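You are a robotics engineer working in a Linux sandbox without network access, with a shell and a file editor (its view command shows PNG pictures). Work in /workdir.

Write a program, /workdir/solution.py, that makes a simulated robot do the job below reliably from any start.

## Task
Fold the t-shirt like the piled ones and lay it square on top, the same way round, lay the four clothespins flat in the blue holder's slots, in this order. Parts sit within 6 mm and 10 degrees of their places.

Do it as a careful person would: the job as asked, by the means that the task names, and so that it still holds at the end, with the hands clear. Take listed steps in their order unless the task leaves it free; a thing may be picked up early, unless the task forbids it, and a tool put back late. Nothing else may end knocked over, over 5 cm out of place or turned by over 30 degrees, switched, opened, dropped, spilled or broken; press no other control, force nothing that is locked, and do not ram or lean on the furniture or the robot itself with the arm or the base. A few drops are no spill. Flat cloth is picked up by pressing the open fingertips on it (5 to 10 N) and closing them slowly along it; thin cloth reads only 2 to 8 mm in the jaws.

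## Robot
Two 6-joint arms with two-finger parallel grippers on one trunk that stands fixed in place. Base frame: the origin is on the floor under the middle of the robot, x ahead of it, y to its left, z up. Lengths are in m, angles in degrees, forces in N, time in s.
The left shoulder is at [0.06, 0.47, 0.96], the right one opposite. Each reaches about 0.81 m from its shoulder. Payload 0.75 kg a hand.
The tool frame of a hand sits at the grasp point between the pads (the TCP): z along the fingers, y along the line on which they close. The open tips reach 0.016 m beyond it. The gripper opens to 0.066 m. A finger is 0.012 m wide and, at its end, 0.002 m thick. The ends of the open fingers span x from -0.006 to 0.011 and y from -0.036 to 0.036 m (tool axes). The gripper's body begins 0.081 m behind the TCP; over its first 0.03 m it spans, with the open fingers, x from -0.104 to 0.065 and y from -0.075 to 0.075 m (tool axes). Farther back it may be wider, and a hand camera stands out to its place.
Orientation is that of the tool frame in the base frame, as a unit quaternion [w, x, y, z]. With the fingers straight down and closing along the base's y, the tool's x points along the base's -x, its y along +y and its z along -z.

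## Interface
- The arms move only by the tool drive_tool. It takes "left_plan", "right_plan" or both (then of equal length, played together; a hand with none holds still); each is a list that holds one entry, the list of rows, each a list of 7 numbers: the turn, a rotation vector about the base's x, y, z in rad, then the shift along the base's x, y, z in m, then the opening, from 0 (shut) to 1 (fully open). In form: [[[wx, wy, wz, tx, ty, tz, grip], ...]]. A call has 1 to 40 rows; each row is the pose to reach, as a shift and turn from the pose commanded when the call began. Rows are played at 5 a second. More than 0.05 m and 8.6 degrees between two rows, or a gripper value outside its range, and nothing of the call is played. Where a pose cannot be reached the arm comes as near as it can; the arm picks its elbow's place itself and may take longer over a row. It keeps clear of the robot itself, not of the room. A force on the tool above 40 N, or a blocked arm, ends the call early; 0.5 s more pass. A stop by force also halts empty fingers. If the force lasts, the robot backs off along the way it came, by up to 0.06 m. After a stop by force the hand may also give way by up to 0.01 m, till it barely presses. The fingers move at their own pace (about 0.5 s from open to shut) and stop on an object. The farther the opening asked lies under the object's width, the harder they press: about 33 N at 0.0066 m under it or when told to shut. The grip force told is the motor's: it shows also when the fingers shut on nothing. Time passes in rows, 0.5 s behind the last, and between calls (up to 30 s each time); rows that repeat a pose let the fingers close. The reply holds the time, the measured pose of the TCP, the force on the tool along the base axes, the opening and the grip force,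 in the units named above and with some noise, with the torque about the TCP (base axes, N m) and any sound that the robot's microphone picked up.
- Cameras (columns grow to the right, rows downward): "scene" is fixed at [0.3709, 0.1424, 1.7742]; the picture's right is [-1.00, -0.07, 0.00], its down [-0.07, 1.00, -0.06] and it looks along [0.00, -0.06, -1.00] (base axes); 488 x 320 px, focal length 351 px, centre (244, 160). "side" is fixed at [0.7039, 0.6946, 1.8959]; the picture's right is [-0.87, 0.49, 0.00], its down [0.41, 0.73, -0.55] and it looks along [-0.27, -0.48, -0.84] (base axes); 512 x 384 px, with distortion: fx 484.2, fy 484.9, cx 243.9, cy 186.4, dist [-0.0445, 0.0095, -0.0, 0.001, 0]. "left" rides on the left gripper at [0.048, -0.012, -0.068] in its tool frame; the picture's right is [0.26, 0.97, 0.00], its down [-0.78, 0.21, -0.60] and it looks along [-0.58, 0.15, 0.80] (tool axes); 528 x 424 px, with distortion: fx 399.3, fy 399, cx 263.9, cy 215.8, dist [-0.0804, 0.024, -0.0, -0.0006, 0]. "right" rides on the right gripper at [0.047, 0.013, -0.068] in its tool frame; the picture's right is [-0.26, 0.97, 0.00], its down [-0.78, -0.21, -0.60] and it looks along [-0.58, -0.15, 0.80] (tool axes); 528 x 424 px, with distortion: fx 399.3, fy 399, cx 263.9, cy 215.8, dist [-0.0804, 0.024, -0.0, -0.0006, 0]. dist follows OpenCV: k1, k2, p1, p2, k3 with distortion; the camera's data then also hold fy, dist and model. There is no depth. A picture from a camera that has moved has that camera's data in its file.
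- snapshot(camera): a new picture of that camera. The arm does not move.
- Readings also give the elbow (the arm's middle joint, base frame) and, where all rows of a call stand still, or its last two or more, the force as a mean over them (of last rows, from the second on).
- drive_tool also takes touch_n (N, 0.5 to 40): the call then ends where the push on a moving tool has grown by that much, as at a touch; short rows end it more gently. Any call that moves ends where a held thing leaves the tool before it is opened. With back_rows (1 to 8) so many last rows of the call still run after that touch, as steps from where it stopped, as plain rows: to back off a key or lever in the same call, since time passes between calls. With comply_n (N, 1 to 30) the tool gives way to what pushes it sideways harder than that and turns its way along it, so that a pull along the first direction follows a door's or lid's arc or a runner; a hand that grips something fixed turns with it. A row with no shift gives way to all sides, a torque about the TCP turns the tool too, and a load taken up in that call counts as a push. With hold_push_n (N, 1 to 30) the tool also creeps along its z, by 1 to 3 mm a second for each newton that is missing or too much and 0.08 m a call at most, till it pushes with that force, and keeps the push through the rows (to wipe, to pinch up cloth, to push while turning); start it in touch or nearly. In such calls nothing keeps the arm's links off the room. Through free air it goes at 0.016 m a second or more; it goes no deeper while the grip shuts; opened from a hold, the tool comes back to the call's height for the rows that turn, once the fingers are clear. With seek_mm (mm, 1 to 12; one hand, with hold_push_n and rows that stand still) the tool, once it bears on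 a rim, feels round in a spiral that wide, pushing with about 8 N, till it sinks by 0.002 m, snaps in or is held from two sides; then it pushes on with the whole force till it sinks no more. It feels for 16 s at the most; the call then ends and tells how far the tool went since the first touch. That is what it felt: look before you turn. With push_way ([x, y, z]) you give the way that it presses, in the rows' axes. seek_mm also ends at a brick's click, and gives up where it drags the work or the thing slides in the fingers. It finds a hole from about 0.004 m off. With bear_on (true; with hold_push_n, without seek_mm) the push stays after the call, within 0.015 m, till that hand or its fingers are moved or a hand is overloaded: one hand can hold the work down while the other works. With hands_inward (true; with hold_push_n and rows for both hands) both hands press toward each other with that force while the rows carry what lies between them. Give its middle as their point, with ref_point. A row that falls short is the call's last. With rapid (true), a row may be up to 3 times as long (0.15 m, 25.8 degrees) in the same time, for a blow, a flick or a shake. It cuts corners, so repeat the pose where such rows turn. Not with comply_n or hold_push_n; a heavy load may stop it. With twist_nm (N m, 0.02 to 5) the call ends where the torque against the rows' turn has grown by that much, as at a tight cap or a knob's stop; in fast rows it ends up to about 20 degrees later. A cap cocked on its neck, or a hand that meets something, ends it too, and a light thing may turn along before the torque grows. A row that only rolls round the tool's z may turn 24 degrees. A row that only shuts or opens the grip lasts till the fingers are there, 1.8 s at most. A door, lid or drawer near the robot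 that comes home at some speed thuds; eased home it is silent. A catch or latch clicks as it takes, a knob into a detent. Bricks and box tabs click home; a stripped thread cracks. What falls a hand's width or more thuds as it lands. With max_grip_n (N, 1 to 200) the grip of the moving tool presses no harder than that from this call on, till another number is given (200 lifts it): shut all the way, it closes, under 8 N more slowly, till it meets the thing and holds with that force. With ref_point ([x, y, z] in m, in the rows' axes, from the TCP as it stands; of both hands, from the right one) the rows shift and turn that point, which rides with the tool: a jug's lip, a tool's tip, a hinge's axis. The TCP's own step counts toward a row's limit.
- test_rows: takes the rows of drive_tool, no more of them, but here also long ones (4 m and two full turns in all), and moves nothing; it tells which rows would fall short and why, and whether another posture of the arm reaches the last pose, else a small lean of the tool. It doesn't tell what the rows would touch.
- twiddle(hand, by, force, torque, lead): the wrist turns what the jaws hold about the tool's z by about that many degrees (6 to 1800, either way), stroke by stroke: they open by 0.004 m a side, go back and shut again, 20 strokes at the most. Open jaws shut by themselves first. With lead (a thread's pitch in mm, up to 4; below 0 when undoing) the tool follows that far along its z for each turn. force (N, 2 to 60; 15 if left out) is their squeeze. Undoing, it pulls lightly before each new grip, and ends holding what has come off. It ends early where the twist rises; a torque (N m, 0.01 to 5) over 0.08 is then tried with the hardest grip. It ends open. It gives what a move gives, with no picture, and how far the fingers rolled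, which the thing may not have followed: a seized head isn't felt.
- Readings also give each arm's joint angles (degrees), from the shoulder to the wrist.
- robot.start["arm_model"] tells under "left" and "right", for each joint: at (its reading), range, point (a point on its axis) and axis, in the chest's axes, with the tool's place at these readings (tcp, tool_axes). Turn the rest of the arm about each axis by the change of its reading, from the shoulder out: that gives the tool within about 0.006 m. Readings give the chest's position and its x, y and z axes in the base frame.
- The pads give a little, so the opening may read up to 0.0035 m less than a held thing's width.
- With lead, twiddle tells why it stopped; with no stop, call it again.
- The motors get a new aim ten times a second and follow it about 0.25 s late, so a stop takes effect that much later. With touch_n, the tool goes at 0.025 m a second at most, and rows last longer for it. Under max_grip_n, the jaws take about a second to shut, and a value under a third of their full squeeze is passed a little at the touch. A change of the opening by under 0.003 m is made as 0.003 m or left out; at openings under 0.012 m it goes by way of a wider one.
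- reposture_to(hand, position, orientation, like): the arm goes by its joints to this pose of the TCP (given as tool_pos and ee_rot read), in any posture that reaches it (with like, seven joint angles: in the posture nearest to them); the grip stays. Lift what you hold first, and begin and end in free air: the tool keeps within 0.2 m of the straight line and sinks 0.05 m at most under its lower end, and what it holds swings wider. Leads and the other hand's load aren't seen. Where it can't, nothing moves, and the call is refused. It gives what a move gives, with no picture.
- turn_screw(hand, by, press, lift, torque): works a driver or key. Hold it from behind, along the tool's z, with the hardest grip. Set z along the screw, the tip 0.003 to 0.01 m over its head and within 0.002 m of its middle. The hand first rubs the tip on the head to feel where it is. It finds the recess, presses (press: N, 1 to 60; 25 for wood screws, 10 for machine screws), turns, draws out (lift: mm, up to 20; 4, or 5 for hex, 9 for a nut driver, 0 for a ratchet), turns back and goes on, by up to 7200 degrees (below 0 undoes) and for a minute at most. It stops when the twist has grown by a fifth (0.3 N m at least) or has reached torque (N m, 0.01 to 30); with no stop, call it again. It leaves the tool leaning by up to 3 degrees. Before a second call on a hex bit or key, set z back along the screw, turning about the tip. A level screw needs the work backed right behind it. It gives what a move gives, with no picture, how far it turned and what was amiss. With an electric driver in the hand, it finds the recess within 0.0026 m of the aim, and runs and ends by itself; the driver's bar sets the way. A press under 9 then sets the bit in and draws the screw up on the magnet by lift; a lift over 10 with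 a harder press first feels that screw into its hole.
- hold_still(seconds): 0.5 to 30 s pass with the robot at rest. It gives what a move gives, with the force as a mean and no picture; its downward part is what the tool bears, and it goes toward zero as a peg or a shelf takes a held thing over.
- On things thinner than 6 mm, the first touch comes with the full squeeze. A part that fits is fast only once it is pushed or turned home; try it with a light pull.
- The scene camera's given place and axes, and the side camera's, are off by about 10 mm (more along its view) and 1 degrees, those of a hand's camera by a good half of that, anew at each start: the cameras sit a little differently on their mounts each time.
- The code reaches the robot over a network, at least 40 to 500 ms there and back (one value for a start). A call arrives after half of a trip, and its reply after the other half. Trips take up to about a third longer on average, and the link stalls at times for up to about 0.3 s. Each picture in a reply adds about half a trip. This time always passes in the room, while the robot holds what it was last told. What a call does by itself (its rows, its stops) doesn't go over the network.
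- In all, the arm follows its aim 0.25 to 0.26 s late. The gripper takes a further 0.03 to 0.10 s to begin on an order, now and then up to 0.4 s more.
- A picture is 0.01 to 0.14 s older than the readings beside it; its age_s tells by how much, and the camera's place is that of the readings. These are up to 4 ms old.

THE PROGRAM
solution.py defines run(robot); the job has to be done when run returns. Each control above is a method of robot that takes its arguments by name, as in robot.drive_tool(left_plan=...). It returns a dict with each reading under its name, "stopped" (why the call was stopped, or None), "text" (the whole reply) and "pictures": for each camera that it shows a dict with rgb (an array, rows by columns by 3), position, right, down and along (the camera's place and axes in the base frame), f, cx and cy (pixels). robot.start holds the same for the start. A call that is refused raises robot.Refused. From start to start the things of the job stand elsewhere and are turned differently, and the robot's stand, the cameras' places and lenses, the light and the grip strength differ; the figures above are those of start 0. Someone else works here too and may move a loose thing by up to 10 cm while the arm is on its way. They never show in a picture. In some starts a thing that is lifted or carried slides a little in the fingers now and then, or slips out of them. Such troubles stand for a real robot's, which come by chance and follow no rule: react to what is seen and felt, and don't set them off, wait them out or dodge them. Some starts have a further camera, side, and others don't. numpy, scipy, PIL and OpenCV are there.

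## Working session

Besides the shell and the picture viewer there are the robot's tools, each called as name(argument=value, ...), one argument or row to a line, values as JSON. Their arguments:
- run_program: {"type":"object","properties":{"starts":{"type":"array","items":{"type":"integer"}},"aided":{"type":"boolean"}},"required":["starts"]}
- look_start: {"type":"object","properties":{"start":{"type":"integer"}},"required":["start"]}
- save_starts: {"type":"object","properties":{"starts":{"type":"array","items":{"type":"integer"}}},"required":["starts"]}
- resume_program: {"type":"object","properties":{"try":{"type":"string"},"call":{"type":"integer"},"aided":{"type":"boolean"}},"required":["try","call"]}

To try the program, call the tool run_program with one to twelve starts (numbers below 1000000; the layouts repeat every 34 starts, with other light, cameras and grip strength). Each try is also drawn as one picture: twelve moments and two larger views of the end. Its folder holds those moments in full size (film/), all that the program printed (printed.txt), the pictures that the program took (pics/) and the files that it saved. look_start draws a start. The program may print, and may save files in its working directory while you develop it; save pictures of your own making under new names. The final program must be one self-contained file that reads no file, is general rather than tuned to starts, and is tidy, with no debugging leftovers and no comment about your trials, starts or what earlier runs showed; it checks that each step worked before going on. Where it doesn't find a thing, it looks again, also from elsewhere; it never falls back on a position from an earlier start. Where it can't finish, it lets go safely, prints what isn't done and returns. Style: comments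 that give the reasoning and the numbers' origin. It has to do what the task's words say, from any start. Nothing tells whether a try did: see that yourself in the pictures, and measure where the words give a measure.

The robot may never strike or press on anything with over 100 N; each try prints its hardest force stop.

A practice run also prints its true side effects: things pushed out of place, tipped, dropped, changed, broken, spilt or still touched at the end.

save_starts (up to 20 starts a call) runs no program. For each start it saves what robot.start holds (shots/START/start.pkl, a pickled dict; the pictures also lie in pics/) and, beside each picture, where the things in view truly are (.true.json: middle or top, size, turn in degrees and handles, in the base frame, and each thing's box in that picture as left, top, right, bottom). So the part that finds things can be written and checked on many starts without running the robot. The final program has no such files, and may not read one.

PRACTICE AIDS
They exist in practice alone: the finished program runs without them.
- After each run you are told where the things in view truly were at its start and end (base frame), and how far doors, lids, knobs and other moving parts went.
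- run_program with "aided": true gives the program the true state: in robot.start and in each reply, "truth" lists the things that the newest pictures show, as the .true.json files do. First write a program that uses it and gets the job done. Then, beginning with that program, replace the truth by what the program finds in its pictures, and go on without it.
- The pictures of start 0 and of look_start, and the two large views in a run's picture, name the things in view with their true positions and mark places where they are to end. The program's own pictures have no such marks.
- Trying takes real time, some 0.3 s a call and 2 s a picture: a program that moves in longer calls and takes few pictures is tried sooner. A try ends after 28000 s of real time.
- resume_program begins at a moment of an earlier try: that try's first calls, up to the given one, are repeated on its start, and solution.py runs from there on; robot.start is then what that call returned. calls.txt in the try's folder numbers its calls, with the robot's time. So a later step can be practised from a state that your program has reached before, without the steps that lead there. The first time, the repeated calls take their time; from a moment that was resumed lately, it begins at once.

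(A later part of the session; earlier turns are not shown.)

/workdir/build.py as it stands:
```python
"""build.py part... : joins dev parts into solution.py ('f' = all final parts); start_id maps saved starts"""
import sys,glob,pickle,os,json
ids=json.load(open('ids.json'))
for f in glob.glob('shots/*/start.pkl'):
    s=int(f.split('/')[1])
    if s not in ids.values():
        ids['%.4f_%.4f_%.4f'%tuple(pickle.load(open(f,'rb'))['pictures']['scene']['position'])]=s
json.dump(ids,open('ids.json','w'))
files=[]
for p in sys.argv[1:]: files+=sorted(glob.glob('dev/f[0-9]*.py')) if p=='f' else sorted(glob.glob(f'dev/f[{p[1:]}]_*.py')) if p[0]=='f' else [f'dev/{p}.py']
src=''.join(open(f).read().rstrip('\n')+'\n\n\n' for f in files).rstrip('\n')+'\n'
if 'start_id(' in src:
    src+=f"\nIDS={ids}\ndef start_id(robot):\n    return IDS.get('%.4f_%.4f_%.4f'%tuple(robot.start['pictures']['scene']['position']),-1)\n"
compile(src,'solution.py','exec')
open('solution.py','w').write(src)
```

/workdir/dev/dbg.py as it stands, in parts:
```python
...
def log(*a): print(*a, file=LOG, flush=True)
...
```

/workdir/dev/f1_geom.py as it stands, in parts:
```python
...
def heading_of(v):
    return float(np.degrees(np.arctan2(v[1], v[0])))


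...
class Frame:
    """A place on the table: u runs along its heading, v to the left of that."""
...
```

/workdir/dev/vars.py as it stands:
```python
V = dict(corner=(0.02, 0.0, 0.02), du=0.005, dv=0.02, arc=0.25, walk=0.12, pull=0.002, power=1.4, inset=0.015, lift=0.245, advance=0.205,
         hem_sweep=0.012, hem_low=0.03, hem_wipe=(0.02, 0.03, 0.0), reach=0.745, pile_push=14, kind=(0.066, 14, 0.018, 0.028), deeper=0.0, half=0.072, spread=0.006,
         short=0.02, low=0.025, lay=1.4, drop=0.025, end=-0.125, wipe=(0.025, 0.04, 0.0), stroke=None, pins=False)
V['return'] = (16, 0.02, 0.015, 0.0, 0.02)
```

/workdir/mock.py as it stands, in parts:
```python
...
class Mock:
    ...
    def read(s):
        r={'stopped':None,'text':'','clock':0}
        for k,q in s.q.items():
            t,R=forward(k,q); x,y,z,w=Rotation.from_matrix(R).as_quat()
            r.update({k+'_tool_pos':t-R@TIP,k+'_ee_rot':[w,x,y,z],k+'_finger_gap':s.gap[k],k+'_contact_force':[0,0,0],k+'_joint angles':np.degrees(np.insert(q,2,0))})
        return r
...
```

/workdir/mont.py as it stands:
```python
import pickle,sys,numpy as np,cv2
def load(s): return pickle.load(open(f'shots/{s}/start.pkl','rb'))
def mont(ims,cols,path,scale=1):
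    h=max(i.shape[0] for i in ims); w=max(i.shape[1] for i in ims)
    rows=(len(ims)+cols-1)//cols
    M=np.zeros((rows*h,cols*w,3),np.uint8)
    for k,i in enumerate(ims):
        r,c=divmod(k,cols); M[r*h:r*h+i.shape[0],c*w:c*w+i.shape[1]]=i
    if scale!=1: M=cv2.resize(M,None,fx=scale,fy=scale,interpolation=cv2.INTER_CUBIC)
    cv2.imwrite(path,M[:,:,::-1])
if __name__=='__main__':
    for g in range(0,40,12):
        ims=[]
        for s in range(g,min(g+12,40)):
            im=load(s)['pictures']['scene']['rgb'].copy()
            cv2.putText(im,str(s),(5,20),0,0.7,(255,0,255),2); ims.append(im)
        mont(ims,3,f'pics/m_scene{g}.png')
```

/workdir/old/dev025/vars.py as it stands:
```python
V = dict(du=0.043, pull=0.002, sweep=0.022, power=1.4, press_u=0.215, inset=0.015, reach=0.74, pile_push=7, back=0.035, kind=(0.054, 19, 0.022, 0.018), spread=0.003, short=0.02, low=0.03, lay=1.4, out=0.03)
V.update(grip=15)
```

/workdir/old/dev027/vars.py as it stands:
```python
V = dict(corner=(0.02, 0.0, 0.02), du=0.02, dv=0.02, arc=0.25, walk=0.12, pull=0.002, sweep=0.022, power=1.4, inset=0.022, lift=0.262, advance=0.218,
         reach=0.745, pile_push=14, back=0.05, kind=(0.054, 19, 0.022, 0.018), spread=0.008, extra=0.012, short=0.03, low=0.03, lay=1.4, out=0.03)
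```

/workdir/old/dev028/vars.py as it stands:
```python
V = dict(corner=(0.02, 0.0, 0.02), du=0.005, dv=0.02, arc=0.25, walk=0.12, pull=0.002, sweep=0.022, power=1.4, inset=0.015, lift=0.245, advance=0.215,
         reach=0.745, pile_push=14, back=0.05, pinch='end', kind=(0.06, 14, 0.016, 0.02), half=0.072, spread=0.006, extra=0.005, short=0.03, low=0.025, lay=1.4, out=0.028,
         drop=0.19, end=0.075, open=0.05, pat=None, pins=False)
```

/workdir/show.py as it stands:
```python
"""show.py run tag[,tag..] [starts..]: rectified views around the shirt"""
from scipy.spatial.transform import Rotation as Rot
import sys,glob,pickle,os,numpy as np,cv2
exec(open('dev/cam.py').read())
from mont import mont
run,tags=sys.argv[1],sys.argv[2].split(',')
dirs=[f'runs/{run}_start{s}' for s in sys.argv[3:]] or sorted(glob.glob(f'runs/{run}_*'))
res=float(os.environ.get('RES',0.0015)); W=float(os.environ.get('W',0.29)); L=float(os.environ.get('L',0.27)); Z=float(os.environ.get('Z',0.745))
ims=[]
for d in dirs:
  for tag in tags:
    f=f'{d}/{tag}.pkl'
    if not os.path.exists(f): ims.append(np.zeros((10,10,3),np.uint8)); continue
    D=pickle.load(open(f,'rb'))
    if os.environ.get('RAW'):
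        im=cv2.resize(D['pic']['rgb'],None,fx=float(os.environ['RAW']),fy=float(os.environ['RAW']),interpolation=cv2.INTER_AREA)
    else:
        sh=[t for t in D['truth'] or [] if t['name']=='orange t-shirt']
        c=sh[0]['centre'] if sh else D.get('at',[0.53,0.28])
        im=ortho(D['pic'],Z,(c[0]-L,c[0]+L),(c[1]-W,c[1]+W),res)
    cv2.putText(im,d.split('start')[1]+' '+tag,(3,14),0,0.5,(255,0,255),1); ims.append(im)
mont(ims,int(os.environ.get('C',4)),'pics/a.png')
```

```bash
cd /workdir; (python3 mock.py 2 3 7 8 9 14 & python3 mock.py 19 20 24 25 28 30; wait) | cut -c1-400; python3 build.py f dbg vars hooks y6
```

```text
19 parked 2 in [] y 0.16 [] 286 45 1633 {'T:lJ6': 113}
2 parked 2 in [-3] y 0.16 [] 273 43 1549 {'T:lJ6': 111}
3 parked 1 in [] y 0.16 [] 253 41 1484 {'T:lJ6': 111}
20 parked 2 in [] y 0.16 [] 258 41 1485 {'T:lJ6': 111}
7 parked 1 in [-1] y 0.16 [] 253 41 1492 {'T:lJ6': 111, 'B:rJ2': 70}
24 parked 2 in [] y 0.16 [] 265 43 1492 {'T:lJ6': 111, 'M:rJ6': 112}
8 parked 1 in [] y 0.16 [] 253 41 1483 {'T:lJ6': 111}
25 parked 1 in [] y 0.16 [] 253 41 1502 {'T:lJ6': 111}
9 parked 2 in [] y 0.16 [] 265 43 1472 {'K:rnear': -250, 'L:lnear': -233, 'D:lnear': -233, 'R:lnear': -232, 'W:lnear': -234, 'T:lJ6': 111, 'M:rJ6': 114}
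28 parked 1 in [-12] y 0.16 [] 253 41 1481 {'T:lJ6': 111}
14 parked 2 in [] y 0.16 [] 271 43 1552 {'T:lJ6': 111}
30 parked 1 in [] y 0.16 [] 247 41 1431 {'T:lJ6': 111}
```

run_program(
  starts=[2,3,7,8,9,14,19,20,24,25,28,30],
  aided=true,
)

```text
start 2: the program ran to its end; ended at 563 s after 327 calls; force stops 0; side effects: none; picture: runs/030_start2/film.png
truly, at the start (base frame, m): orange t-shirt middle [0.568, 0.251, 0.742], its own corners (two of the hem, then the upper outer ends) [[0.337, 0.084, 0.742], [0.337, 0.417, 0.742], [0.683, 0.503, 0.743], [0.683, -0.002, 0.743]], the middle of its top edge [0.771, 0.251, 0.742], 100% lying open; blue holder middle [0.438, -0.229, 0.746], turned 90.0 degrees; clothespin middle [0.355, -0.104, 0.748], turned 86.0 degrees; clothespin middle [0.433, 0.002, 0.748], turned 1.0 degrees; clothespin middle [0.422, -0.072, 0.748], turned 112.0 degrees; clothespin middle [0.49, -0.103, 0.748], turned -110.0 degrees; folded orange t-shirt middle [0.66, -0.131, 0.771], turned -93.0 degrees; folded orange t-shirt middle [0.67, -0.131, 0.75], turned -95.0 degrees
truly, at the end (base frame, m): orange t-shirt middle [0.674, -0.12, 0.794], its own corners (two of the hem, then the upper outer ends) [[0.764, -0.087, 0.802], [0.763, -0.132, 0.795], [0.68, -0.095, 0.795], [0.658, -0.152, 0.79]], the middle of its top edge [0.774, -0.12, 0.792], 27% lying open; blue holder middle [0.438, -0.229, 0.746], turned 90.0 degrees; clothespin middle [0.355, -0.104, 0.748], turned 86.0 degrees; clothespin middle [0.349, -0.013, 0.748], turned 0.0 degrees; clothespin middle [0.397, -0.088, 0.748], turned 91.0 degrees; clothespin middle [0.56, -0.267, 0.748], turned 180.0 degrees

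start 3: the program ran to its end; ended at 536 s after 277 calls; force stops 0; side effects: none; picture: runs/030_start3/film.png
truly, at the start (base frame, m): orange t-shirt middle [0.529, 0.22, 0.742], its own corners (two of the hem, then the upper outer ends) [[0.301, 0.049, 0.742], [0.294, 0.382, 0.742], [0.639, 0.475, 0.743], [0.649, -0.03, 0.743]], the middle of its top edge [0.732, 0.224, 0.742], 100% lying open; blue holder middle [0.382, -0.278, 0.746], turned -179.0 degrees; clothespin middle [0.299, -0.152, 0.748], turned 86.0 degrees; clothespin middle [0.26, -0.214, 0.748], turned 98.0 degrees; clothespin middle [0.332, -0.046, 0.748], turned -66.0 degrees; clothespin middle [0.418, -0.129, 0.748], turned 59.0 degrees; folded orange t-shirt middle [0.617, -0.207, 0.771], turned -73.0 degrees; folded orange t-shirt middle [0.627, -0.196, 0.75], turned -76.0 degrees
truly, at the end (base frame, m): orange t-shirt middle [0.647, -0.19, 0.794], its own corners (two of the hem, then the upper outer ends) [[0.749, -0.131, 0.785], [0.735, -0.194, 0.788], [0.637, -0.135, 0.796], [0.668, -0.242, 0.791]], the middle of its top edge [0.749, -0.174, 0.794], 24% lying open; blue holder middle [0.382, -0.278, 0.746], turned -179.0 degrees; clothespin middle [0.299, -0.152, 0.748], turned 86.0 degrees; clothespin middle [0.26, -0.214, 0.748], turned 98.0 degrees; clothespin middle [0.332, -0.046, 0.748], turned -66.0 degrees; clothespin middle [0.357, -0.146, 0.748], turned 90.0 degrees; mustard pot middle [0.347, 0.579, 0.757], turned 90.0 degrees; pepper pot middle [0.307, 0.634, 0.768], turned 90.0 degrees; salt pot middle [0.382, 0.634, 0.768], turned 90.0 degrees; egg spoon middle [0.345, 0.685, 0.748], turned -88.0 degrees; egg spoon middle [0.345,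 0.734, 0.748], turned -92.0 degrees

start 7: the program ran to its end; ended at 582 s after 303 calls; force stops 0; side effects: ps pile was pushed out of place; picture: runs/030_start7/film.png
truly, at the start (base frame, m): orange t-shirt middle [0.591, 0.224, 0.742], its own corners (two of the hem, then the upper outer ends) [[0.344, 0.081, 0.742], [0.377, 0.413, 0.742], [0.73, 0.464, 0.743], [0.681, -0.038, 0.743]], the middle of its top edge [0.793, 0.205, 0.742], 100% lying open; blue holder middle [0.397, -0.291, 0.746], turned -90.0 degrees; clothespin middle [0.339, -0.139, 0.748], turned -91.0 degrees; clothespin middle [0.411, -0.025, 0.748], turned -121.0 degrees; clothespin middle [0.502, -0.282, 0.748], turned -96.0 degrees; clothespin middle [0.492, -0.131, 0.748], turned -128.0 degrees; folded orange t-shirt middle [0.732, -0.201, 0.771], turned -84.0 degrees
truly, at the end (base frame, m): orange t-shirt middle [0.686, -0.141, 0.795], its own corners (two of the hem, then the upper outer ends) [[0.762, -0.074, 0.792], [0.632, -0.07, 0.783], [0.733, -0.154, 0.804], [0.691, -0.188, 0.783]], the middle of its top edge [0.793, -0.17, 0.753], 27% lying open; blue holder middle [0.397, -0.291, 0.746], turned -90.0 degrees; clothespin middle [0.339, -0.139, 0.748], turned -91.0 degrees; clothespin middle [0.411, -0.025, 0.748], turned -121.0 degrees; clothespin middle [0.496, -0.338, 0.748], turned -90.0 degrees; clothespin middle [0.382, -0.163, 0.748], turned -89.0 degrees; mustard pot middle [0.397, 0.579, 0.757], turned 90.0 degrees; pepper pot middle [0.357, 0.634, 0.768], turned 90.0 degrees; salt pot middle [0.432, 0.634, 0.768], turned 90.0 degrees; egg spoon middle [0.395, 0.685, 0.748], turned -88.0 degrees; egg spoon middle [0.395,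 0.734, 0.748], turned -92.0 degrees; egg cup middle [0.359, 0.797, 0.758], turned 90.0 degrees; egg cup middle [0.431, 0.797, 0.758], turned 90.0 degrees

start 8: the program ran to its end; ended at 545 s after 275 calls; force stops 0; side effects: none; picture: runs/030_start8/film.png
truly, at the start (base frame, m): orange t-shirt middle [0.529, 0.226, 0.742], its own corners (two of the hem, then the upper outer ends) [[0.289, 0.071, 0.742], [0.306, 0.404, 0.742], [0.656, 0.472, 0.743], [0.631, -0.032, 0.743]], the middle of its top edge [0.732, 0.216, 0.742], 100% lying open; blue holder middle [0.374, -0.328, 0.746], turned 3.0 degrees; clothespin middle [0.285, -0.097, 0.748], turned -122.0 degrees; clothespin middle [0.346, -0.082, 0.748], turned -99.0 degrees; clothespin middle [0.37, -0.189, 0.748], turned 106.0 degrees; clothespin middle [0.428, -0.154, 0.748], turned -96.0 degrees; folded orange t-shirt middle [0.666, -0.239, 0.771], turned -80.0 degrees; folded orange t-shirt middle [0.677, -0.228, 0.75], turned -83.0 degrees
truly, at the end (base frame, m): orange t-shirt middle [0.706, -0.183, 0.794], its own corners (two of the hem, then the upper outer ends) [[0.804, -0.113, 0.785], [0.784, -0.222, 0.797], [0.724, -0.134, 0.798], [0.719, -0.239, 0.79]], the middle of its top edge [0.807, -0.203, 0.779], 25% lying open; blue holder middle [0.374, -0.328, 0.746], turned 3.0 degrees; clothespin middle [0.285, -0.097, 0.748], turned -122.0 degrees; clothespin middle [0.346, -0.082, 0.748], turned -99.0 degrees; clothespin middle [0.37, -0.189, 0.748], turned 106.0 degrees; clothespin middle [0.318, -0.173, 0.748], turned -90.0 degrees; mustard pot middle [0.347, 0.579, 0.757], turned 90.0 degrees; pepper pot middle [0.307, 0.634, 0.768], turned 90.0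 degrees; salt pot middle [0.382, 0.634, 0.768], turned 90.0 degrees; egg spoon middle [0.344, 0.686, 0.748], turned -88.0 degrees; egg spoon middle [0.344, 0.734, 0.748], turned -92.0 degrees

start 9: the program ran to its end; ended at 517 s after 272 calls; force stops 0; side effects: none; picture: runs/030_start9/film.png
truly, at the start (base frame, m): orange t-shirt middle [0.452, 0.281, 0.742], its own corners (two of the hem, then the upper outer ends) [[0.214, 0.124, 0.742], [0.228, 0.457, 0.742], [0.577, 0.528, 0.743], [0.556, 0.024, 0.743]], the middle of its top edge [0.655, 0.273, 0.742], 100% lying open; blue holder middle [0.286, -0.257, 0.746], turned -179.0 degrees; clothespin middle [0.271, 0.03, 0.748], turned 84.0 degrees; clothespin middle [0.253, -0.106, 0.748], turned -101.0 degrees; clothespin middle [0.33, -0.106, 0.748], turned 127.0 degrees; clothespin middle [0.439, 0.002, 0.748], turned 161.0 degrees; folded orange t-shirt middle [0.508, -0.198, 0.771], turned -87.0 degrees; folded orange t-shirt middle [0.519, -0.192, 0.75], turned -89.0 degrees
truly, at the end (base frame, m): orange t-shirt middle [0.486, -0.159, 0.798], its own corners (two of the hem, then the upper outer ends) [[0.594, -0.117, 0.798], [0.415, -0.082, 0.78], [0.515, -0.14, 0.797], [0.477, -0.176, 0.782]], the middle of its top edge [0.587, -0.164, 0.783], 26% lying open; blue holder middle [0.286, -0.257, 0.746], turned -179.0 degrees; clothespin middle [0.271, 0.03, 0.748], turned 84.0 degrees; clothespin middle [0.253, -0.106, 0.748], turned -101.0 degrees; clothespin middle [0.335, -0.03, 0.748], turned 1.0 degrees; clothespin middle [0.439, 0.002, 0.748], turned 161.0 degrees; folded orange t-shirt middle [0.481, -0.173, 0.771], turned -86.0 degrees

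start 14: the program ran to its end; ended at 513 s after 295 calls; force stops 0; side effects: none; picture: runs/030_start14/film.png
truly, at the start (base frame, m): orange t-shirt middle [0.564, 0.273, 0.742], its own corners (two of the hem, then the upper outer ends) [[0.327, 0.114, 0.742], [0.338, 0.447, 0.742], [0.687, 0.522, 0.743], [0.671, 0.017, 0.743]], the middle of its top edge [0.767, 0.267, 0.742], 100% lying open; blue holder middle [0.413, -0.245, 0.746], turned -123.0 degrees; clothespin middle [0.351, -0.078, 0.748], turned 95.0 degrees; clothespin middle [0.399, -0.089, 0.748], turned -82.0 degrees; clothespin middle [0.445, -0.081, 0.748], turned 91.0 degrees; clothespin middle [0.537, 0.023, 0.748], turned -107.0 degrees; folded orange t-shirt middle [0.653, -0.185, 0.771], turned -95.0 degrees
truly, at the end (base frame, m): orange t-shirt middle [0.665, -0.169, 0.794], its own corners (two of the hem, then the upper outer ends) [[0.783, -0.145, 0.793], [0.752, -0.189, 0.794], [0.663, -0.138, 0.79], [0.658, -0.211, 0.792]], the middle of its top edge [0.748, -0.181, 0.805], 26% lying open; blue holder middle [0.413, -0.245, 0.746], turned -123.0 degrees; clothespin middle [0.351, -0.078, 0.748], turned 95.0 degrees; clothespin middle [0.399, -0.089, 0.748], turned -82.0 degrees; clothespin middle [0.339, -0.008, 0.748], turned 1.0 degrees; clothespin middle [0.341, -0.18, 0.748], turned -90.0 degrees; mustard pot middle [0.397, 0.629, 0.757], turned 90.0 degrees; pepper pot middle [0.357, 0.684, 0.768], turned 90.0 degrees; salt pot middle [0.432, 0.684, 0.768], turned 90.0 degrees

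start 19: the program ran to its end; ended at 517 s after 315 calls; force stops 0; side effects: none; picture: runs/030_start19/film.png
truly, at the start (base frame, m): orange t-shirt middle [0.6, 0.253, 0.742], its own corners (two of the hem, then the upper outer ends) [[0.363, 0.094, 0.742], [0.374, 0.427, 0.742], [0.723, 0.501, 0.743], [0.707, -0.003, 0.743]], the middle of its top edge [0.803, 0.246, 0.742], 100% lying open; blue holder middle [0.422, -0.239, 0.746], turned 174.0 degrees; clothespin middle [0.353, -0.036, 0.748], turned 86.0 degrees; clothespin middle [0.393, -0.117, 0.748], turned -94.0 degrees; clothespin middle [0.451, -0.062, 0.748], turned 96.0 degrees; clothespin middle [0.524, 0.023, 0.748], turned -106.0 degrees; folded orange t-shirt middle [0.689, -0.172, 0.771], turned -67.0 degrees
truly, at the end (base frame, m): orange t-shirt middle [0.702, -0.138, 0.794], its own corners (two of the hem, then the upper outer ends) [[0.776, -0.034, 0.791], [0.802, -0.116, 0.794], [0.678, -0.092, 0.798], [0.738, -0.17, 0.791]], the middle of its top edge [0.76, -0.124, 0.812], 26% lying open; blue holder middle [0.422, -0.239, 0.746], turned 174.0 degrees; clothespin middle [0.353, -0.036, 0.748], turned 86.0 degrees; clothespin middle [0.393, -0.117, 0.748], turned -94.0 degrees; clothespin middle [0.436, -0.122, 0.748], turned 90.0 degrees; clothespin middle [0.413, -0.023, 0.748], turned -89.0 degrees

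start 20: the program ran to its end; ended at 556 s after 282 calls; force stops 0; side effects: ps pile was pushed out of place; picture: runs/030_start20/film.png
truly, at the start (base frame, m): orange t-shirt middle [0.504, 0.249, 0.742], its own corners (two of the hem, then the upper outer ends) [[0.267, 0.091, 0.742], [0.278, 0.423, 0.742], [0.627, 0.497, 0.743], [0.61, -0.007, 0.743]], the middle of its top edge [0.707, 0.242, 0.742], 100% lying open; blue holder middle [0.377, -0.292, 0.746], turned 170.0 degrees; clothespin middle [0.29, -0.132, 0.748], turned 73.0 degrees; clothespin middle [0.353, -0.052, 0.748], turned -90.0 degrees; clothespin middle [0.44, -0.036, 0.748], turned -56.0 degrees; clothespin middle [0.533, -0.085, 0.748], turned 155.0 degrees; folded orange t-shirt middle [0.587, -0.249, 0.771], turned -89.0 degrees; folded orange t-shirt middle [0.597, -0.245, 0.75], turned -91.0 degrees
truly, at the end (base frame, m): orange t-shirt middle [0.579, -0.182, 0.797], its own corners (two of the hem, then the upper outer ends) [[0.685, -0.167, 0.774], [0.498, -0.073, 0.769], [0.621, -0.157, 0.803], [0.58, -0.227, 0.783]], the middle of its top edge [0.688, -0.214, 0.754], 26% lying open; blue holder middle [0.377, -0.292, 0.746], turned 170.0 degrees; clothespin middle [0.29, -0.132, 0.748], turned 73.0 degrees; clothespin middle [0.353, -0.052, 0.748], turned -90.0 degrees; clothespin middle [0.289, -0.06, 0.748], turned -178.0 degrees; clothespin middle [0.331, -0.167, 0.748], turned -92.0 degrees; mustard pot middle [0.347, 0.579, 0.757], turned 90.0 degrees; pepper pot middle [0.307, 0.634, 0.768], turned 90.0 degrees; salt pot middle [0.382, 0.634, 0.768], turned 90.0 degrees; egg spoon middle [0.344, 0.686, 0.748], turned -88.0 degrees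; egg spoon middle [0.344, 0.734, 0.748], turned -92.0 degrees; egg cup middle [0.309, 0.797, 0.758], turned 90.0 degrees; egg cup middle [0.381, 0.797, 0.758], turned 90.0 degrees

start 24: the program ran to its end; ended at 505 s after 291 calls; force stops 0; side effects: none; picture: runs/030_start24/film.png
truly, at the start (base frame, m): orange t-shirt middle [0.503, 0.28, 0.742], its own corners (two of the hem, then the upper outer ends) [[0.286, 0.094, 0.742], [0.258, 0.426, 0.742], [0.596, 0.541, 0.743], [0.639, 0.038, 0.743]], the middle of its top edge [0.705, 0.297, 0.742], 100% lying open; blue holder middle [0.308, -0.233, 0.746], turned 22.0 degrees; clothespin middle [0.234, -0.026, 0.748], turned 75.0 degrees; clothespin middle [0.293, -0.071, 0.748], turned -89.0 degrees; clothespin middle [0.37, -0.014, 0.748], turned 102.0 degrees; clothespin middle [0.503, -0.037, 0.748], turned 16.0 degrees; folded orange t-shirt middle [0.527, -0.201, 0.771], turned -86.0 degrees; folded orange t-shirt middle [0.54, -0.195, 0.75], turned -88.0 degrees
truly, at the end (base frame, m): orange t-shirt middle [0.568, -0.188, 0.794], its own corners (two of the hem, then the upper outer ends) [[0.654, -0.16, 0.791], [0.658, -0.2, 0.792], [0.587, -0.152, 0.794], [0.59, -0.229, 0.793]], the middle of its top edge [0.671, -0.201, 0.79], 26% lying open; blue holder middle [0.308, -0.233, 0.746], turned 22.0 degrees; clothespin middle [0.234, -0.026, 0.748], turned 75.0 degrees; clothespin middle [0.293, -0.071, 0.748], turned -89.0 degrees; clothespin middle [0.271, -0.145, 0.748], turned -1.0 degrees; clothespin middle [0.426, -0.007, 0.748], turned -2.0 degrees; mustard pot middle [0.297, 0.629, 0.757], turned 90.0 degrees

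start 25: the program ran to its end; ended at 534 s after 281 calls; force stops 0; side effects: none; picture: runs/030_start25/film.png
truly, at the start (base frame, m): orange t-shirt middle [0.518, 0.201, 0.742], its own corners (two of the hem, then the upper outer ends) [[0.287, 0.034, 0.742], [0.286, 0.367, 0.742], [0.633, 0.453, 0.743], [0.633, -0.052, 0.743]], the middle of its top edge [0.721, 0.201, 0.742], 100% lying open; blue holder middle [0.36, -0.295, 0.746], turned -93.0 degrees; clothespin middle [0.31, -0.116, 0.748], turned 73.0 degrees; clothespin middle [0.357, -0.111, 0.748], turned -92.0 degrees; clothespin middle [0.467, -0.176, 0.748], turned 113.0 degrees; clothespin middle [0.398, -0.019, 0.748], turned -155.0 degrees; folded orange t-shirt middle [0.655, -0.235, 0.771], turned -89.0 degrees; folded orange t-shirt middle [0.665, -0.231, 0.75], turned -92.0 degrees
truly, at the end (base frame, m): orange t-shirt middle [0.673, -0.225, 0.795], its own corners (two of the hem, then the upper outer ends) [[0.788, -0.186, 0.793], [0.746, -0.257, 0.798], [0.694, -0.177, 0.796], [0.679, -0.278, 0.796]], the middle of its top edge [0.771, -0.218, 0.798], 26% lying open; blue holder middle [0.36, -0.295, 0.746], turned -93.0 degrees; clothespin middle [0.31, -0.116, 0.748], turned 73.0 degrees; clothespin middle [0.357, -0.111, 0.748], turned -92.0 degrees; clothespin middle [0.295, -0.194, 0.748], turned 1.0 degrees; clothespin middle [0.398, -0.019, 0.748], turned -155.0 degrees; mustard pot middle [0.347, 0.579, 0.757], turned 90.0 degrees; pepper pot middle [0.307, 0.634, 0.768], turned 90.0 degrees; salt pot middle [0.382, 0.634, 0.768], turned 90.0 degrees; egg spoon middle [0.344, 0.686, 0.748], turned -88.0 degrees

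start 28: the program ran to its end; ended at 486 s after 276 calls; force stops 0; side effects: none; picture: runs/030_start28/film.png
truly, at the start (base frame, m): orange t-shirt middle [0.557, 0.284, 0.742], its own corners (two of the hem, then the upper outer ends) [[0.327, 0.116, 0.742], [0.324, 0.448, 0.742], [0.67, 0.537, 0.743], [0.674, 0.033, 0.743]], the middle of its top edge [0.76, 0.286, 0.742], 100% lying open; blue holder middle [0.427, -0.259, 0.746], turned 85.0 degrees; clothespin middle [0.349, -0.019, 0.748], turned 92.0 degrees; clothespin middle [0.403, -0.082, 0.748], turned -88.0 degrees; clothespin middle [0.458, -0.031, 0.748], turned 89.0 degrees; clothespin middle [0.45, 0.039, 0.748], turned -176.0 degrees; folded orange t-shirt middle [0.645, -0.209, 0.771], turned -92.0 degrees; folded orange t-shirt middle [0.655, -0.207, 0.75], turned -94.0 degrees
truly, at the end (base frame, m): orange t-shirt middle [0.675, -0.173, 0.792], its own corners (two of the hem, then the upper outer ends) [[0.785, -0.141, 0.794], [0.765, -0.229, 0.797], [0.697, -0.127, 0.795], [0.669, -0.218, 0.79]], the middle of its top edge [0.776, -0.191, 0.789], 28% lying open; blue holder middle [0.427, -0.259, 0.746], turned 85.0 degrees; clothespin middle [0.349, -0.019, 0.748], turned 92.0 degrees; clothespin middle [0.403, -0.082, 0.748], turned -88.0 degrees; clothespin middle [0.36, -0.12, 0.748], turned 90.0 degrees; clothespin middle [0.45, 0.039, 0.748], turned -176.0 degrees

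start 30: the program ran to its end; ended at 449 s after 274 calls; force stops 0; side effects: none; picture: runs/030_start30/film.png
truly, at the start (base frame, m): orange t-shirt middle [0.497, 0.295, 0.742], its own corners (two of the hem, then the upper outer ends) [[0.271, 0.121, 0.742], [0.26, 0.454, 0.742], [0.603, 0.552, 0.743], [0.621, 0.047, 0.743]], the middle of its top edge [0.7, 0.303, 0.742], 100% lying open; blue holder middle [0.283, -0.248, 0.746], turned 13.0 degrees; clothespin middle [0.373, -0.021, 0.748], turned 61.0 degrees; clothespin middle [0.281, -0.11, 0.748], turned -83.0 degrees; clothespin middle [0.265, -0.026, 0.748], turned 180.0 degrees; clothespin middle [0.377, -0.097, 0.748], turned 11.0 degrees; folded orange t-shirt middle [0.59, -0.137, 0.771], turned -105.0 degrees; folded orange t-shirt middle [0.599, -0.137, 0.75], turned -108.0 degrees
truly, at the end (base frame, m): orange t-shirt middle [0.615, -0.116, 0.796], its own corners (two of the hem, then the upper outer ends) [[0.736, -0.111, 0.808], [0.693, -0.177, 0.815], [0.628, -0.073, 0.798], [0.607, -0.177, 0.797]], the middle of its top edge [0.69, -0.142, 0.811], 25% lying open; blue holder middle [0.283, -0.248, 0.746], turned 13.0 degrees; clothespin middle [0.373, -0.021, 0.748], turned 61.0 degrees; clothespin middle [0.281, -0.11, 0.748], turned -83.0 degrees; clothespin middle [0.265, -0.026, 0.748], turned 180.0 degrees; clothespin middle [0.423, -0.267, 0.748], turned 1.0 degrees
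```

```bash
cd /workdir; cat > sum.sh <<'E'
R=$1; P=$2; shift; shift
for s in "$@"; do echo "-- $s"; grep -E "^>> ($P) |centre|length|beyond" runs/${R}_start$s/log.txt | sed -E 's/ believed.*//; s/, / /g' | cut -c1-170; done
E
A="2 3 7 8 9 14 19 20 24 25 28 30"; bash sum.sh 030 "Hdown|E|F|G" $A; H=0.15 W=0.14 RES=0.0009 Z=0.02 C=6 python3 rect.py 030 T0 $A; cp pics/a.png pics/b.png; PILE=1 H=0.17 W=0.16 RES=0.001 Z=0.06 C=6 python3 rect.py 030 E0 $A
```

```text
-- 2
>> Hdown [(240 -24 32) (218 40 38) (162 -18 14) (174 49 10) (264 34 2)] 0.29 44
   length 220
>> E [(102 45 61) (103 -2 58) (16 34 58) (-3 -27 52) (107 10 72)] 0.26 96
  centre (12.7 5.7) pile (-79.9 60.0 -0.1)
   beyond 0
>> F [(102 42 62) (104 -3 55) (19 30 55) (-1 -28 50) (114 10 52)] 0.27 83
  centre (13.8 4.7) pile (1.9 6.1 -0.1)
>> G [(102 42 62) (103 -3 55) (18 30 55) (-1 -28 50) (114 10 52)] 0.27 83
  centre (13.8 4.7) pile (1.9 6.1 -0.1)
-- 3
>> Hdown [(230 -50 32) (225 53 17) (168 -44 10) (159 61 9) (261 23 2)] 0.29 40
   length 226
>> E [(148 30 52) (117 -24 48) (35 51 66) (38 -53 52) (135 -11 53)] 0.23 89
  centre (33.2 -0.2) pile (-25.4 88.1 -1.0)
   beyond 0
>> F [(149 32 45) (119 -26 48) (39 54 57) (42 -54 51) (138 -11 52)] 0.24 84
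  centre (35.4 0.9) pile (-4.6 -8.2 -2.0)
>> G [(149 30 45) (118 -27 48) (40 57 56) (41 -54 51) (137 -11 54)] 0.24 84
  centre (34.8 1.5) pile (-2.8 4.9 -1.0)
-- 7
>> Hdown [(228 -30 39) (225 62 14) (176 -15 8) (185 46 9) (270 35 2)] 0.29 48
   length 230
>> E [(99 49 56) (-23 75 43) (31 27 68) (6 -22 49) (114 10 43)] 0.25 92
  centre (1.1 20.0) pile (-144.6 132.0 0.5)
   beyond 18
>> F [(106 56 52) (-22 75 43) (71 -19 65) (25 -50 43) (126 -40 13)] 0.27 109
  centre (24.0 -1.5) pile (-61.4 66.7 0.5)
>> G [(107 57 52) (-22 75 43) (69 -19 64) (24 -49 43) (127 -42 13)] 0.27 99
  centre (24.0 -1.5) pile (-61.4 66.7 0.5)
-- 8
>> Hdown [(219 -64 28) (213 55 11) (164 -43 10) (156 61 9) (256 21 2)] 0.29 44
   length 228
>> E [(137 66 54) (94 -31 57) (52 60 58) (29 -39 51) (124 -15 65)] 0.25 92
  centre (25.5 17.8) pile (-113.0 114.3 0.5)
   beyond 0
>> F [(136 68 48) (93 -35 58) (52 62 58) (28 -38 50) (120 -21 42)] 0.26 80
  centre (24.7 19.0) pile (8.1 26.1 0.5)
>> G [(136 69 45) (95 -34 57) (53 64 58) (28 -38 50) (122 -20 39)] 0.25 80
  centre (26.2 19.4) pile (23.4 26.6 1.5)
-- 9
>> Hdown [(220 -46 54) (215 63 9) (179 -32 5) (173 64 9) (264 27 2)] 0.29 54
   length 226
>> E [(111 53 65) (-60 93 44) (14 40 75) (-5 -2 42) (100 8 43)] 0.26 89
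  centre (-4.0 14.3) pile (-25.9 26.6 0.7)
   beyond 0
>> F [(115 48 60) (-61 94 41) (28 29 58) (-4 -3 42) (106 3 43)] 0.26 85
  centre (3.8 11.8) pile (-25.9 26.6 0.7)
>> G [(117 48 58) (-59 95 40) (36 31 57) (-4 -3 42) (106 2 43)] 0.26 85
  centre (6.0 13.6) pile (-25.9 26.6 0.7)
-- 14
>> Hdown [(236 -41 45) (235 41 18) (164 -20 19) (157 44 9) (263 13 2)] 0.28 49
   length 220
>> E [(126 29 55) (92 -10 56) (7 38 50) (-4 -33 56) (74 -10 70)] 0.26 91
  centre (8.0 9.0) pile (-98.1 90.7 -2.0)
   beyond 0
>> F [(126 33 53) (97 -11 54) (7 38 50) (4 -35 52) (84 -11 69)] 0.26 89
  centre (9.9 7.2) pile (0.4 8.0 4.0)
>> G [(128 31 53) (97 -13 54) (8 38 50) (3 -35 52) (93 -5 65)] 0.26 79
  centre (10.0 7.0) pile (0.4 8.0 5.0)
-- 19
>> Hdown [(226 -66 38) (227 61 19) (180 -42 5) (169 47 18) (261 20 2)] 0.28 47
   length 224
>> E [(132 52 55) (117 -30 56) (19 48 60) (35 -46 51) (74 -21 71)] 0.26 99
  centre (18.5 -2.8) pile (-44.6 99.3 0.7)
   beyond 0
>> F [(134 52 52) (118 -32 55) (22 48 60) (36 -49 51) (79 -20 73)] 0.26 98
  centre (20.9 -3.6) pile (4.0 25.1 5.7)
>> G [(135 52 51) (118 -32 54) (21 49 58) (36 -49 51) (78 -19 72)] 0.26 98
  centre (20.0 -3.1) pile (4.0 25.1 5.7)
-- 20
>> Hdown [(240 -16 38) (217 30 36) (177 -39 8) (179 49 9) (261 23 2)] 0.28 48
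   length 223
>> E [(120 23 53) (-73 104 27) (31 41 65) (12 -43 43) (115 -5 52)] 0.25 98
  centre (0.3 8.0) pile (-60.2 109.9 0.9)
   beyond 0
>> F [(130 13 34) (-61 102 31) (65 16 60) (27 -52 43) (137 -37 14)] 0.26 101
  centre (24.5 -8.7) pile (-31.9 71.4 -4.1)
>> G [(129 17 34) (-62 101 29) (65 23 63) (28 -49 43) (135 -30 14)] 0.26 98
  centre (24.2 -3.7) pile (-31.9 71.4 -4.1)
-- 24
>> Hdown [(204 -24 38) (202 39 27) (183 -25 5) (168 52 7) (257 20 2)] 0.28 45
   length 232
>> E [(111 19 52) (112 -20 54) (43 34 56) (42 -43 54) (120 -22 59)] 0.25 83
  centre (21.9 -2.2) pile (-15.1 52.2 -1.2)
   beyond 0
>> F [(111 20 52) (113 -21 54) (43 33 55) (42 -44 53) (121 -23 57)] 0.26 82
  centre (20.9 -1.5) pile (11.2 14.1 -0.2)
>> G [(112 20 51) (113 -20 52) (45 33 54) (43 -44 53) (126 -22 50)] 0.26 81
  centre (23.9 -1.7) pile (17.2 13.7 -0.2)
-- 25
>> Hdown [(227 -38 52) (226 42 8) (191 -38 5) (167 62 9) (267 18 2)] 0.27 55
   length 216
>> E [(126 38 53) (83 -34 58) (33 47 62) (14 -53 57) (109 6 61)] 0.26 77
  centre (10.0 -0.2) pile (-117.5 117.2 -0.2)
   beyond 0
>> F [(127 36 52) (82 -39 59) (32 43 62) (14 -55 57) (108 0 59)] 0.26 77
  centre (10.0 -2.2) pile (6.3 7.6 -0.2)
>> G [(126 38 53) (82 -32 58) (32 48 56) (15 -52 56) (108 6 58)] 0.26 76
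  centre (10.0 0.8) pile (7.3 9.6 -0.2)
-- 28
>> Hdown [(226 -40 42) (224 47 18) (175 -55 10) (162 51 9) (263 7 2)] 0.28 46
   length 225
>> E [(117 42 58) (102 -38 59) (31 58 58) (9 -35 50) (112 -1 51)] 0.28 78
  centre (10.8 10.2) pile (-95.0 116.3 1.2)
   beyond 0
>> F [(121 46 55) (106 -41 57) (32 56 56) (11 -37 50) (114 -3 50)] 0.28 76
  centre (12.6 8.7) pile (0.4 27.8 -0.8)
>> G [(123 46 54) (107 -42 57) (34 56 55) (11 -36 50) (116 -4 49)] 0.28 77
  centre (14.6 8.8) pile (16.4 28.4 -0.8)
-- 30
>> Hdown [(208 -26 51) (235 63 31) (177 -41 5) (167 68 9) (261 24 2)] 0.27 52
   length 211
>> E [(121 44 72) (104 -36 77) (8 43 63) (21 -62 56) (90 -3 71)] 0.25 82
  centre (8.8 -1.8) pile (-69.8 25.0 0.2)
   beyond 0
>> F [(124 41 69) (102 -35 76) (10 45 59) (20 -60 58) (89 -4 71)] 0.25 81
  centre (10.4 0.1) pile (9.0 24.7 -1.8)
>> G [(125 41 68) (104 -34 75) (11 46 58) (21 -59 57) (90 -2 71)] 0.25 81
  centre (11.1 1.3) pile (9.0 24.7 -1.8)
```

View /workdir/pics/b.png

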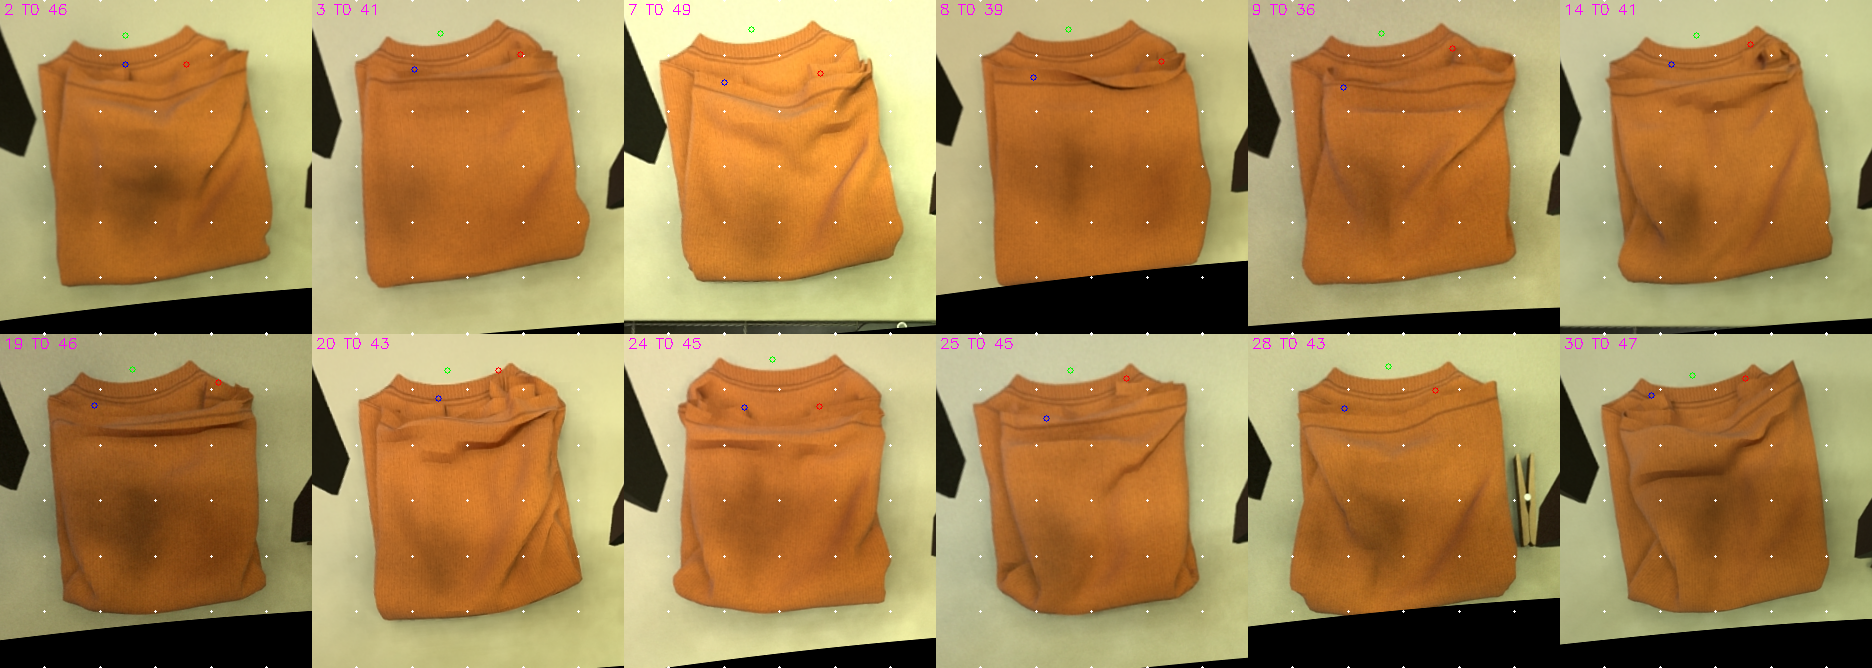

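View /workdir/pics/a.png

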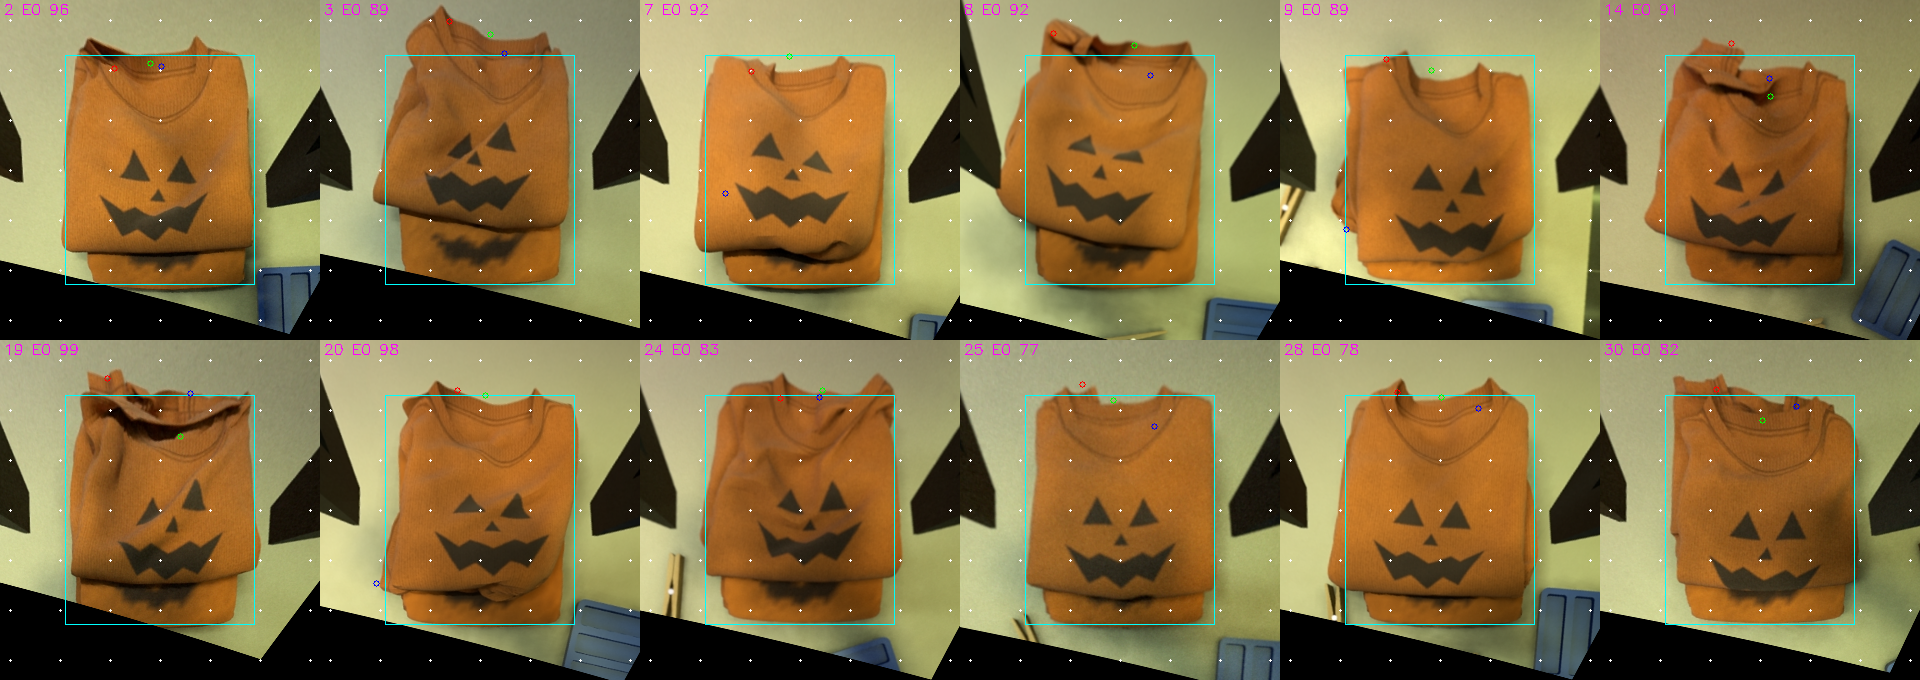

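```bash
cd /workdir
cat > t.py <<'E'
exec(open('off.py').read())
import re
num=r'([-\d.]+)'
for run in sys.argv[1:]:
  for d in sorted(glob.glob(f'runs/{run}_start*'),key=lambda d:int(d.split('start')[1])):
    L=open(d+'/log.txt').read(); sec=L.split('== H\n')[1].split('== T')[0]; W=L.split('== W\n')[1].split('== H')[0]
    fits=re.findall(r'fit .*\[ *([-\d.]+) +([-\d.]+) *\] ([-\d.]+)\n',W); h,n=(Frame(*map(float,f)) for f in fits[-2:]); ax=heading_of(n.origin-h.origin)
    e=re.findall(r'edge (\S+)',sec); tips=re.findall(rf'pinch \w+ t=\S+ \w tip=\[ *{num} +{num} +{num}',sec); top=re.findall(rf'top t=\S+ \w tip=\[ *{num} +{num} +{num}',sec)
    gaps=re.findall(r'top t=.*gap=(\S+)',sec)
    print(d[5:],'hem',round(h.yaw-ax,1),'nape',round(n.yaw-ax,1),'edge',*e,'tips',*[t[0] for t in tips],'z',*[t[2] for t in tips],'top',*[','.join(t) for t in top],*gaps,re.findall(r'>> Htop \[(.*)\]',L)[0].replace(', ',' ').split(') (')[-1])
E
python3 t.py 030; C=6 RAW=0.62 python3 show.py 030 Htop 2 3 7 8 9 14 19 20 24 25 28 30
```

```text
030_start2 hem 3.2 nape -2.4 edge -1.0 0.5 tips 18.4 12.7 z 9.4 4.4 top 1.4,75.,245.9 2.7,-73.,245.8 0.0035 0.0023 266 33 2)
030_start3 hem 1.0 nape -2.3 edge -3.0 3.0 tips 17.6 16.1 z 7.9 7.3 top 0.6,77.1,245. 0.6,-73.7,245.8 0.0042 0.003 258 18 2)
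030_start7 hem 2.8 nape -4.1 edge -4.0 -6.5 tips 9.8 2.8 z 8.5 5. top 0.5,74.,245.4 1.3,-73.5,244.9 0.0042 0.0032 265 32 2)
030_start8 hem 1.8 nape -4.1 edge 0.0 2.0 tips 19. 13.3 z 9.1 6.4 top 1.6,73.8,245. -0.,-74.3,247.6 0.0049 0.0034 255 20 2)
030_start9 hem 0.2 nape -2.6 edge 3.0 0.0 tips 21.5 13.1 z 8.9 7.5 top 1.5,73.,245.9 1.9,-74.3,246.5 0.0037 0.0037 264 22 2)
030_start14 hem 1.4 nape -3.7 edge -1.5 1.5 tips 20.5 16.6 z 8.8 5.7 top 1.7,78.2,244.7 1.,-72.3,243.9 0.0028 0.0024 263 10 2)
030_start19 hem 3.2 nape -5.1 edge -1.5 1.5 tips 20.1 17.6 z 8.1 7.2 top 0.9,79.2,245.6 0.6,-80.5,246.1 0.0044 0.0042 256 17 2)
030_start20 hem 2.7 nape -6.4 edge -3.0 2.5 tips 20. 18.9 z 7.9 6.8 top 1.7,69.,245.9 0.,-64.1,244.9 0.005 0.002 261 22 2)
030_start24 hem -0.1 nape -0.9 edge -1.0 -3.0 tips 19.7 9.6 z 9.7 6.9 top -0.7,76.9,246.4 -0.4,-70.1,246.5 0.0041 0.0041 258 18 2)
030_start25 hem -0.7 nape -1.7 edge -2.0 -1.0 tips 16.5 10.2 z 6.7 7.3 top 0.6,71.1,244.3 0.8,-70.9,247. 0.0024 0.0041 264 16 2)
030_start28 hem 2.8 nape -5.0 edge 0.5 0.5 tips 14.4 15. z 7.9 7.1 top 1.5,74.4,245.7 1.7,-74.7,246.6 0.0025 0.0039 263 4 2)
030_start30 hem 0.2 nape -1.6 edge -1.5 -1.5 tips 21.8 11.7 z 8.2 6.5 top 2.7,74.,246.3 1.3,-69.9,246.6 0.0032 0.0026 264 22 2)
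```

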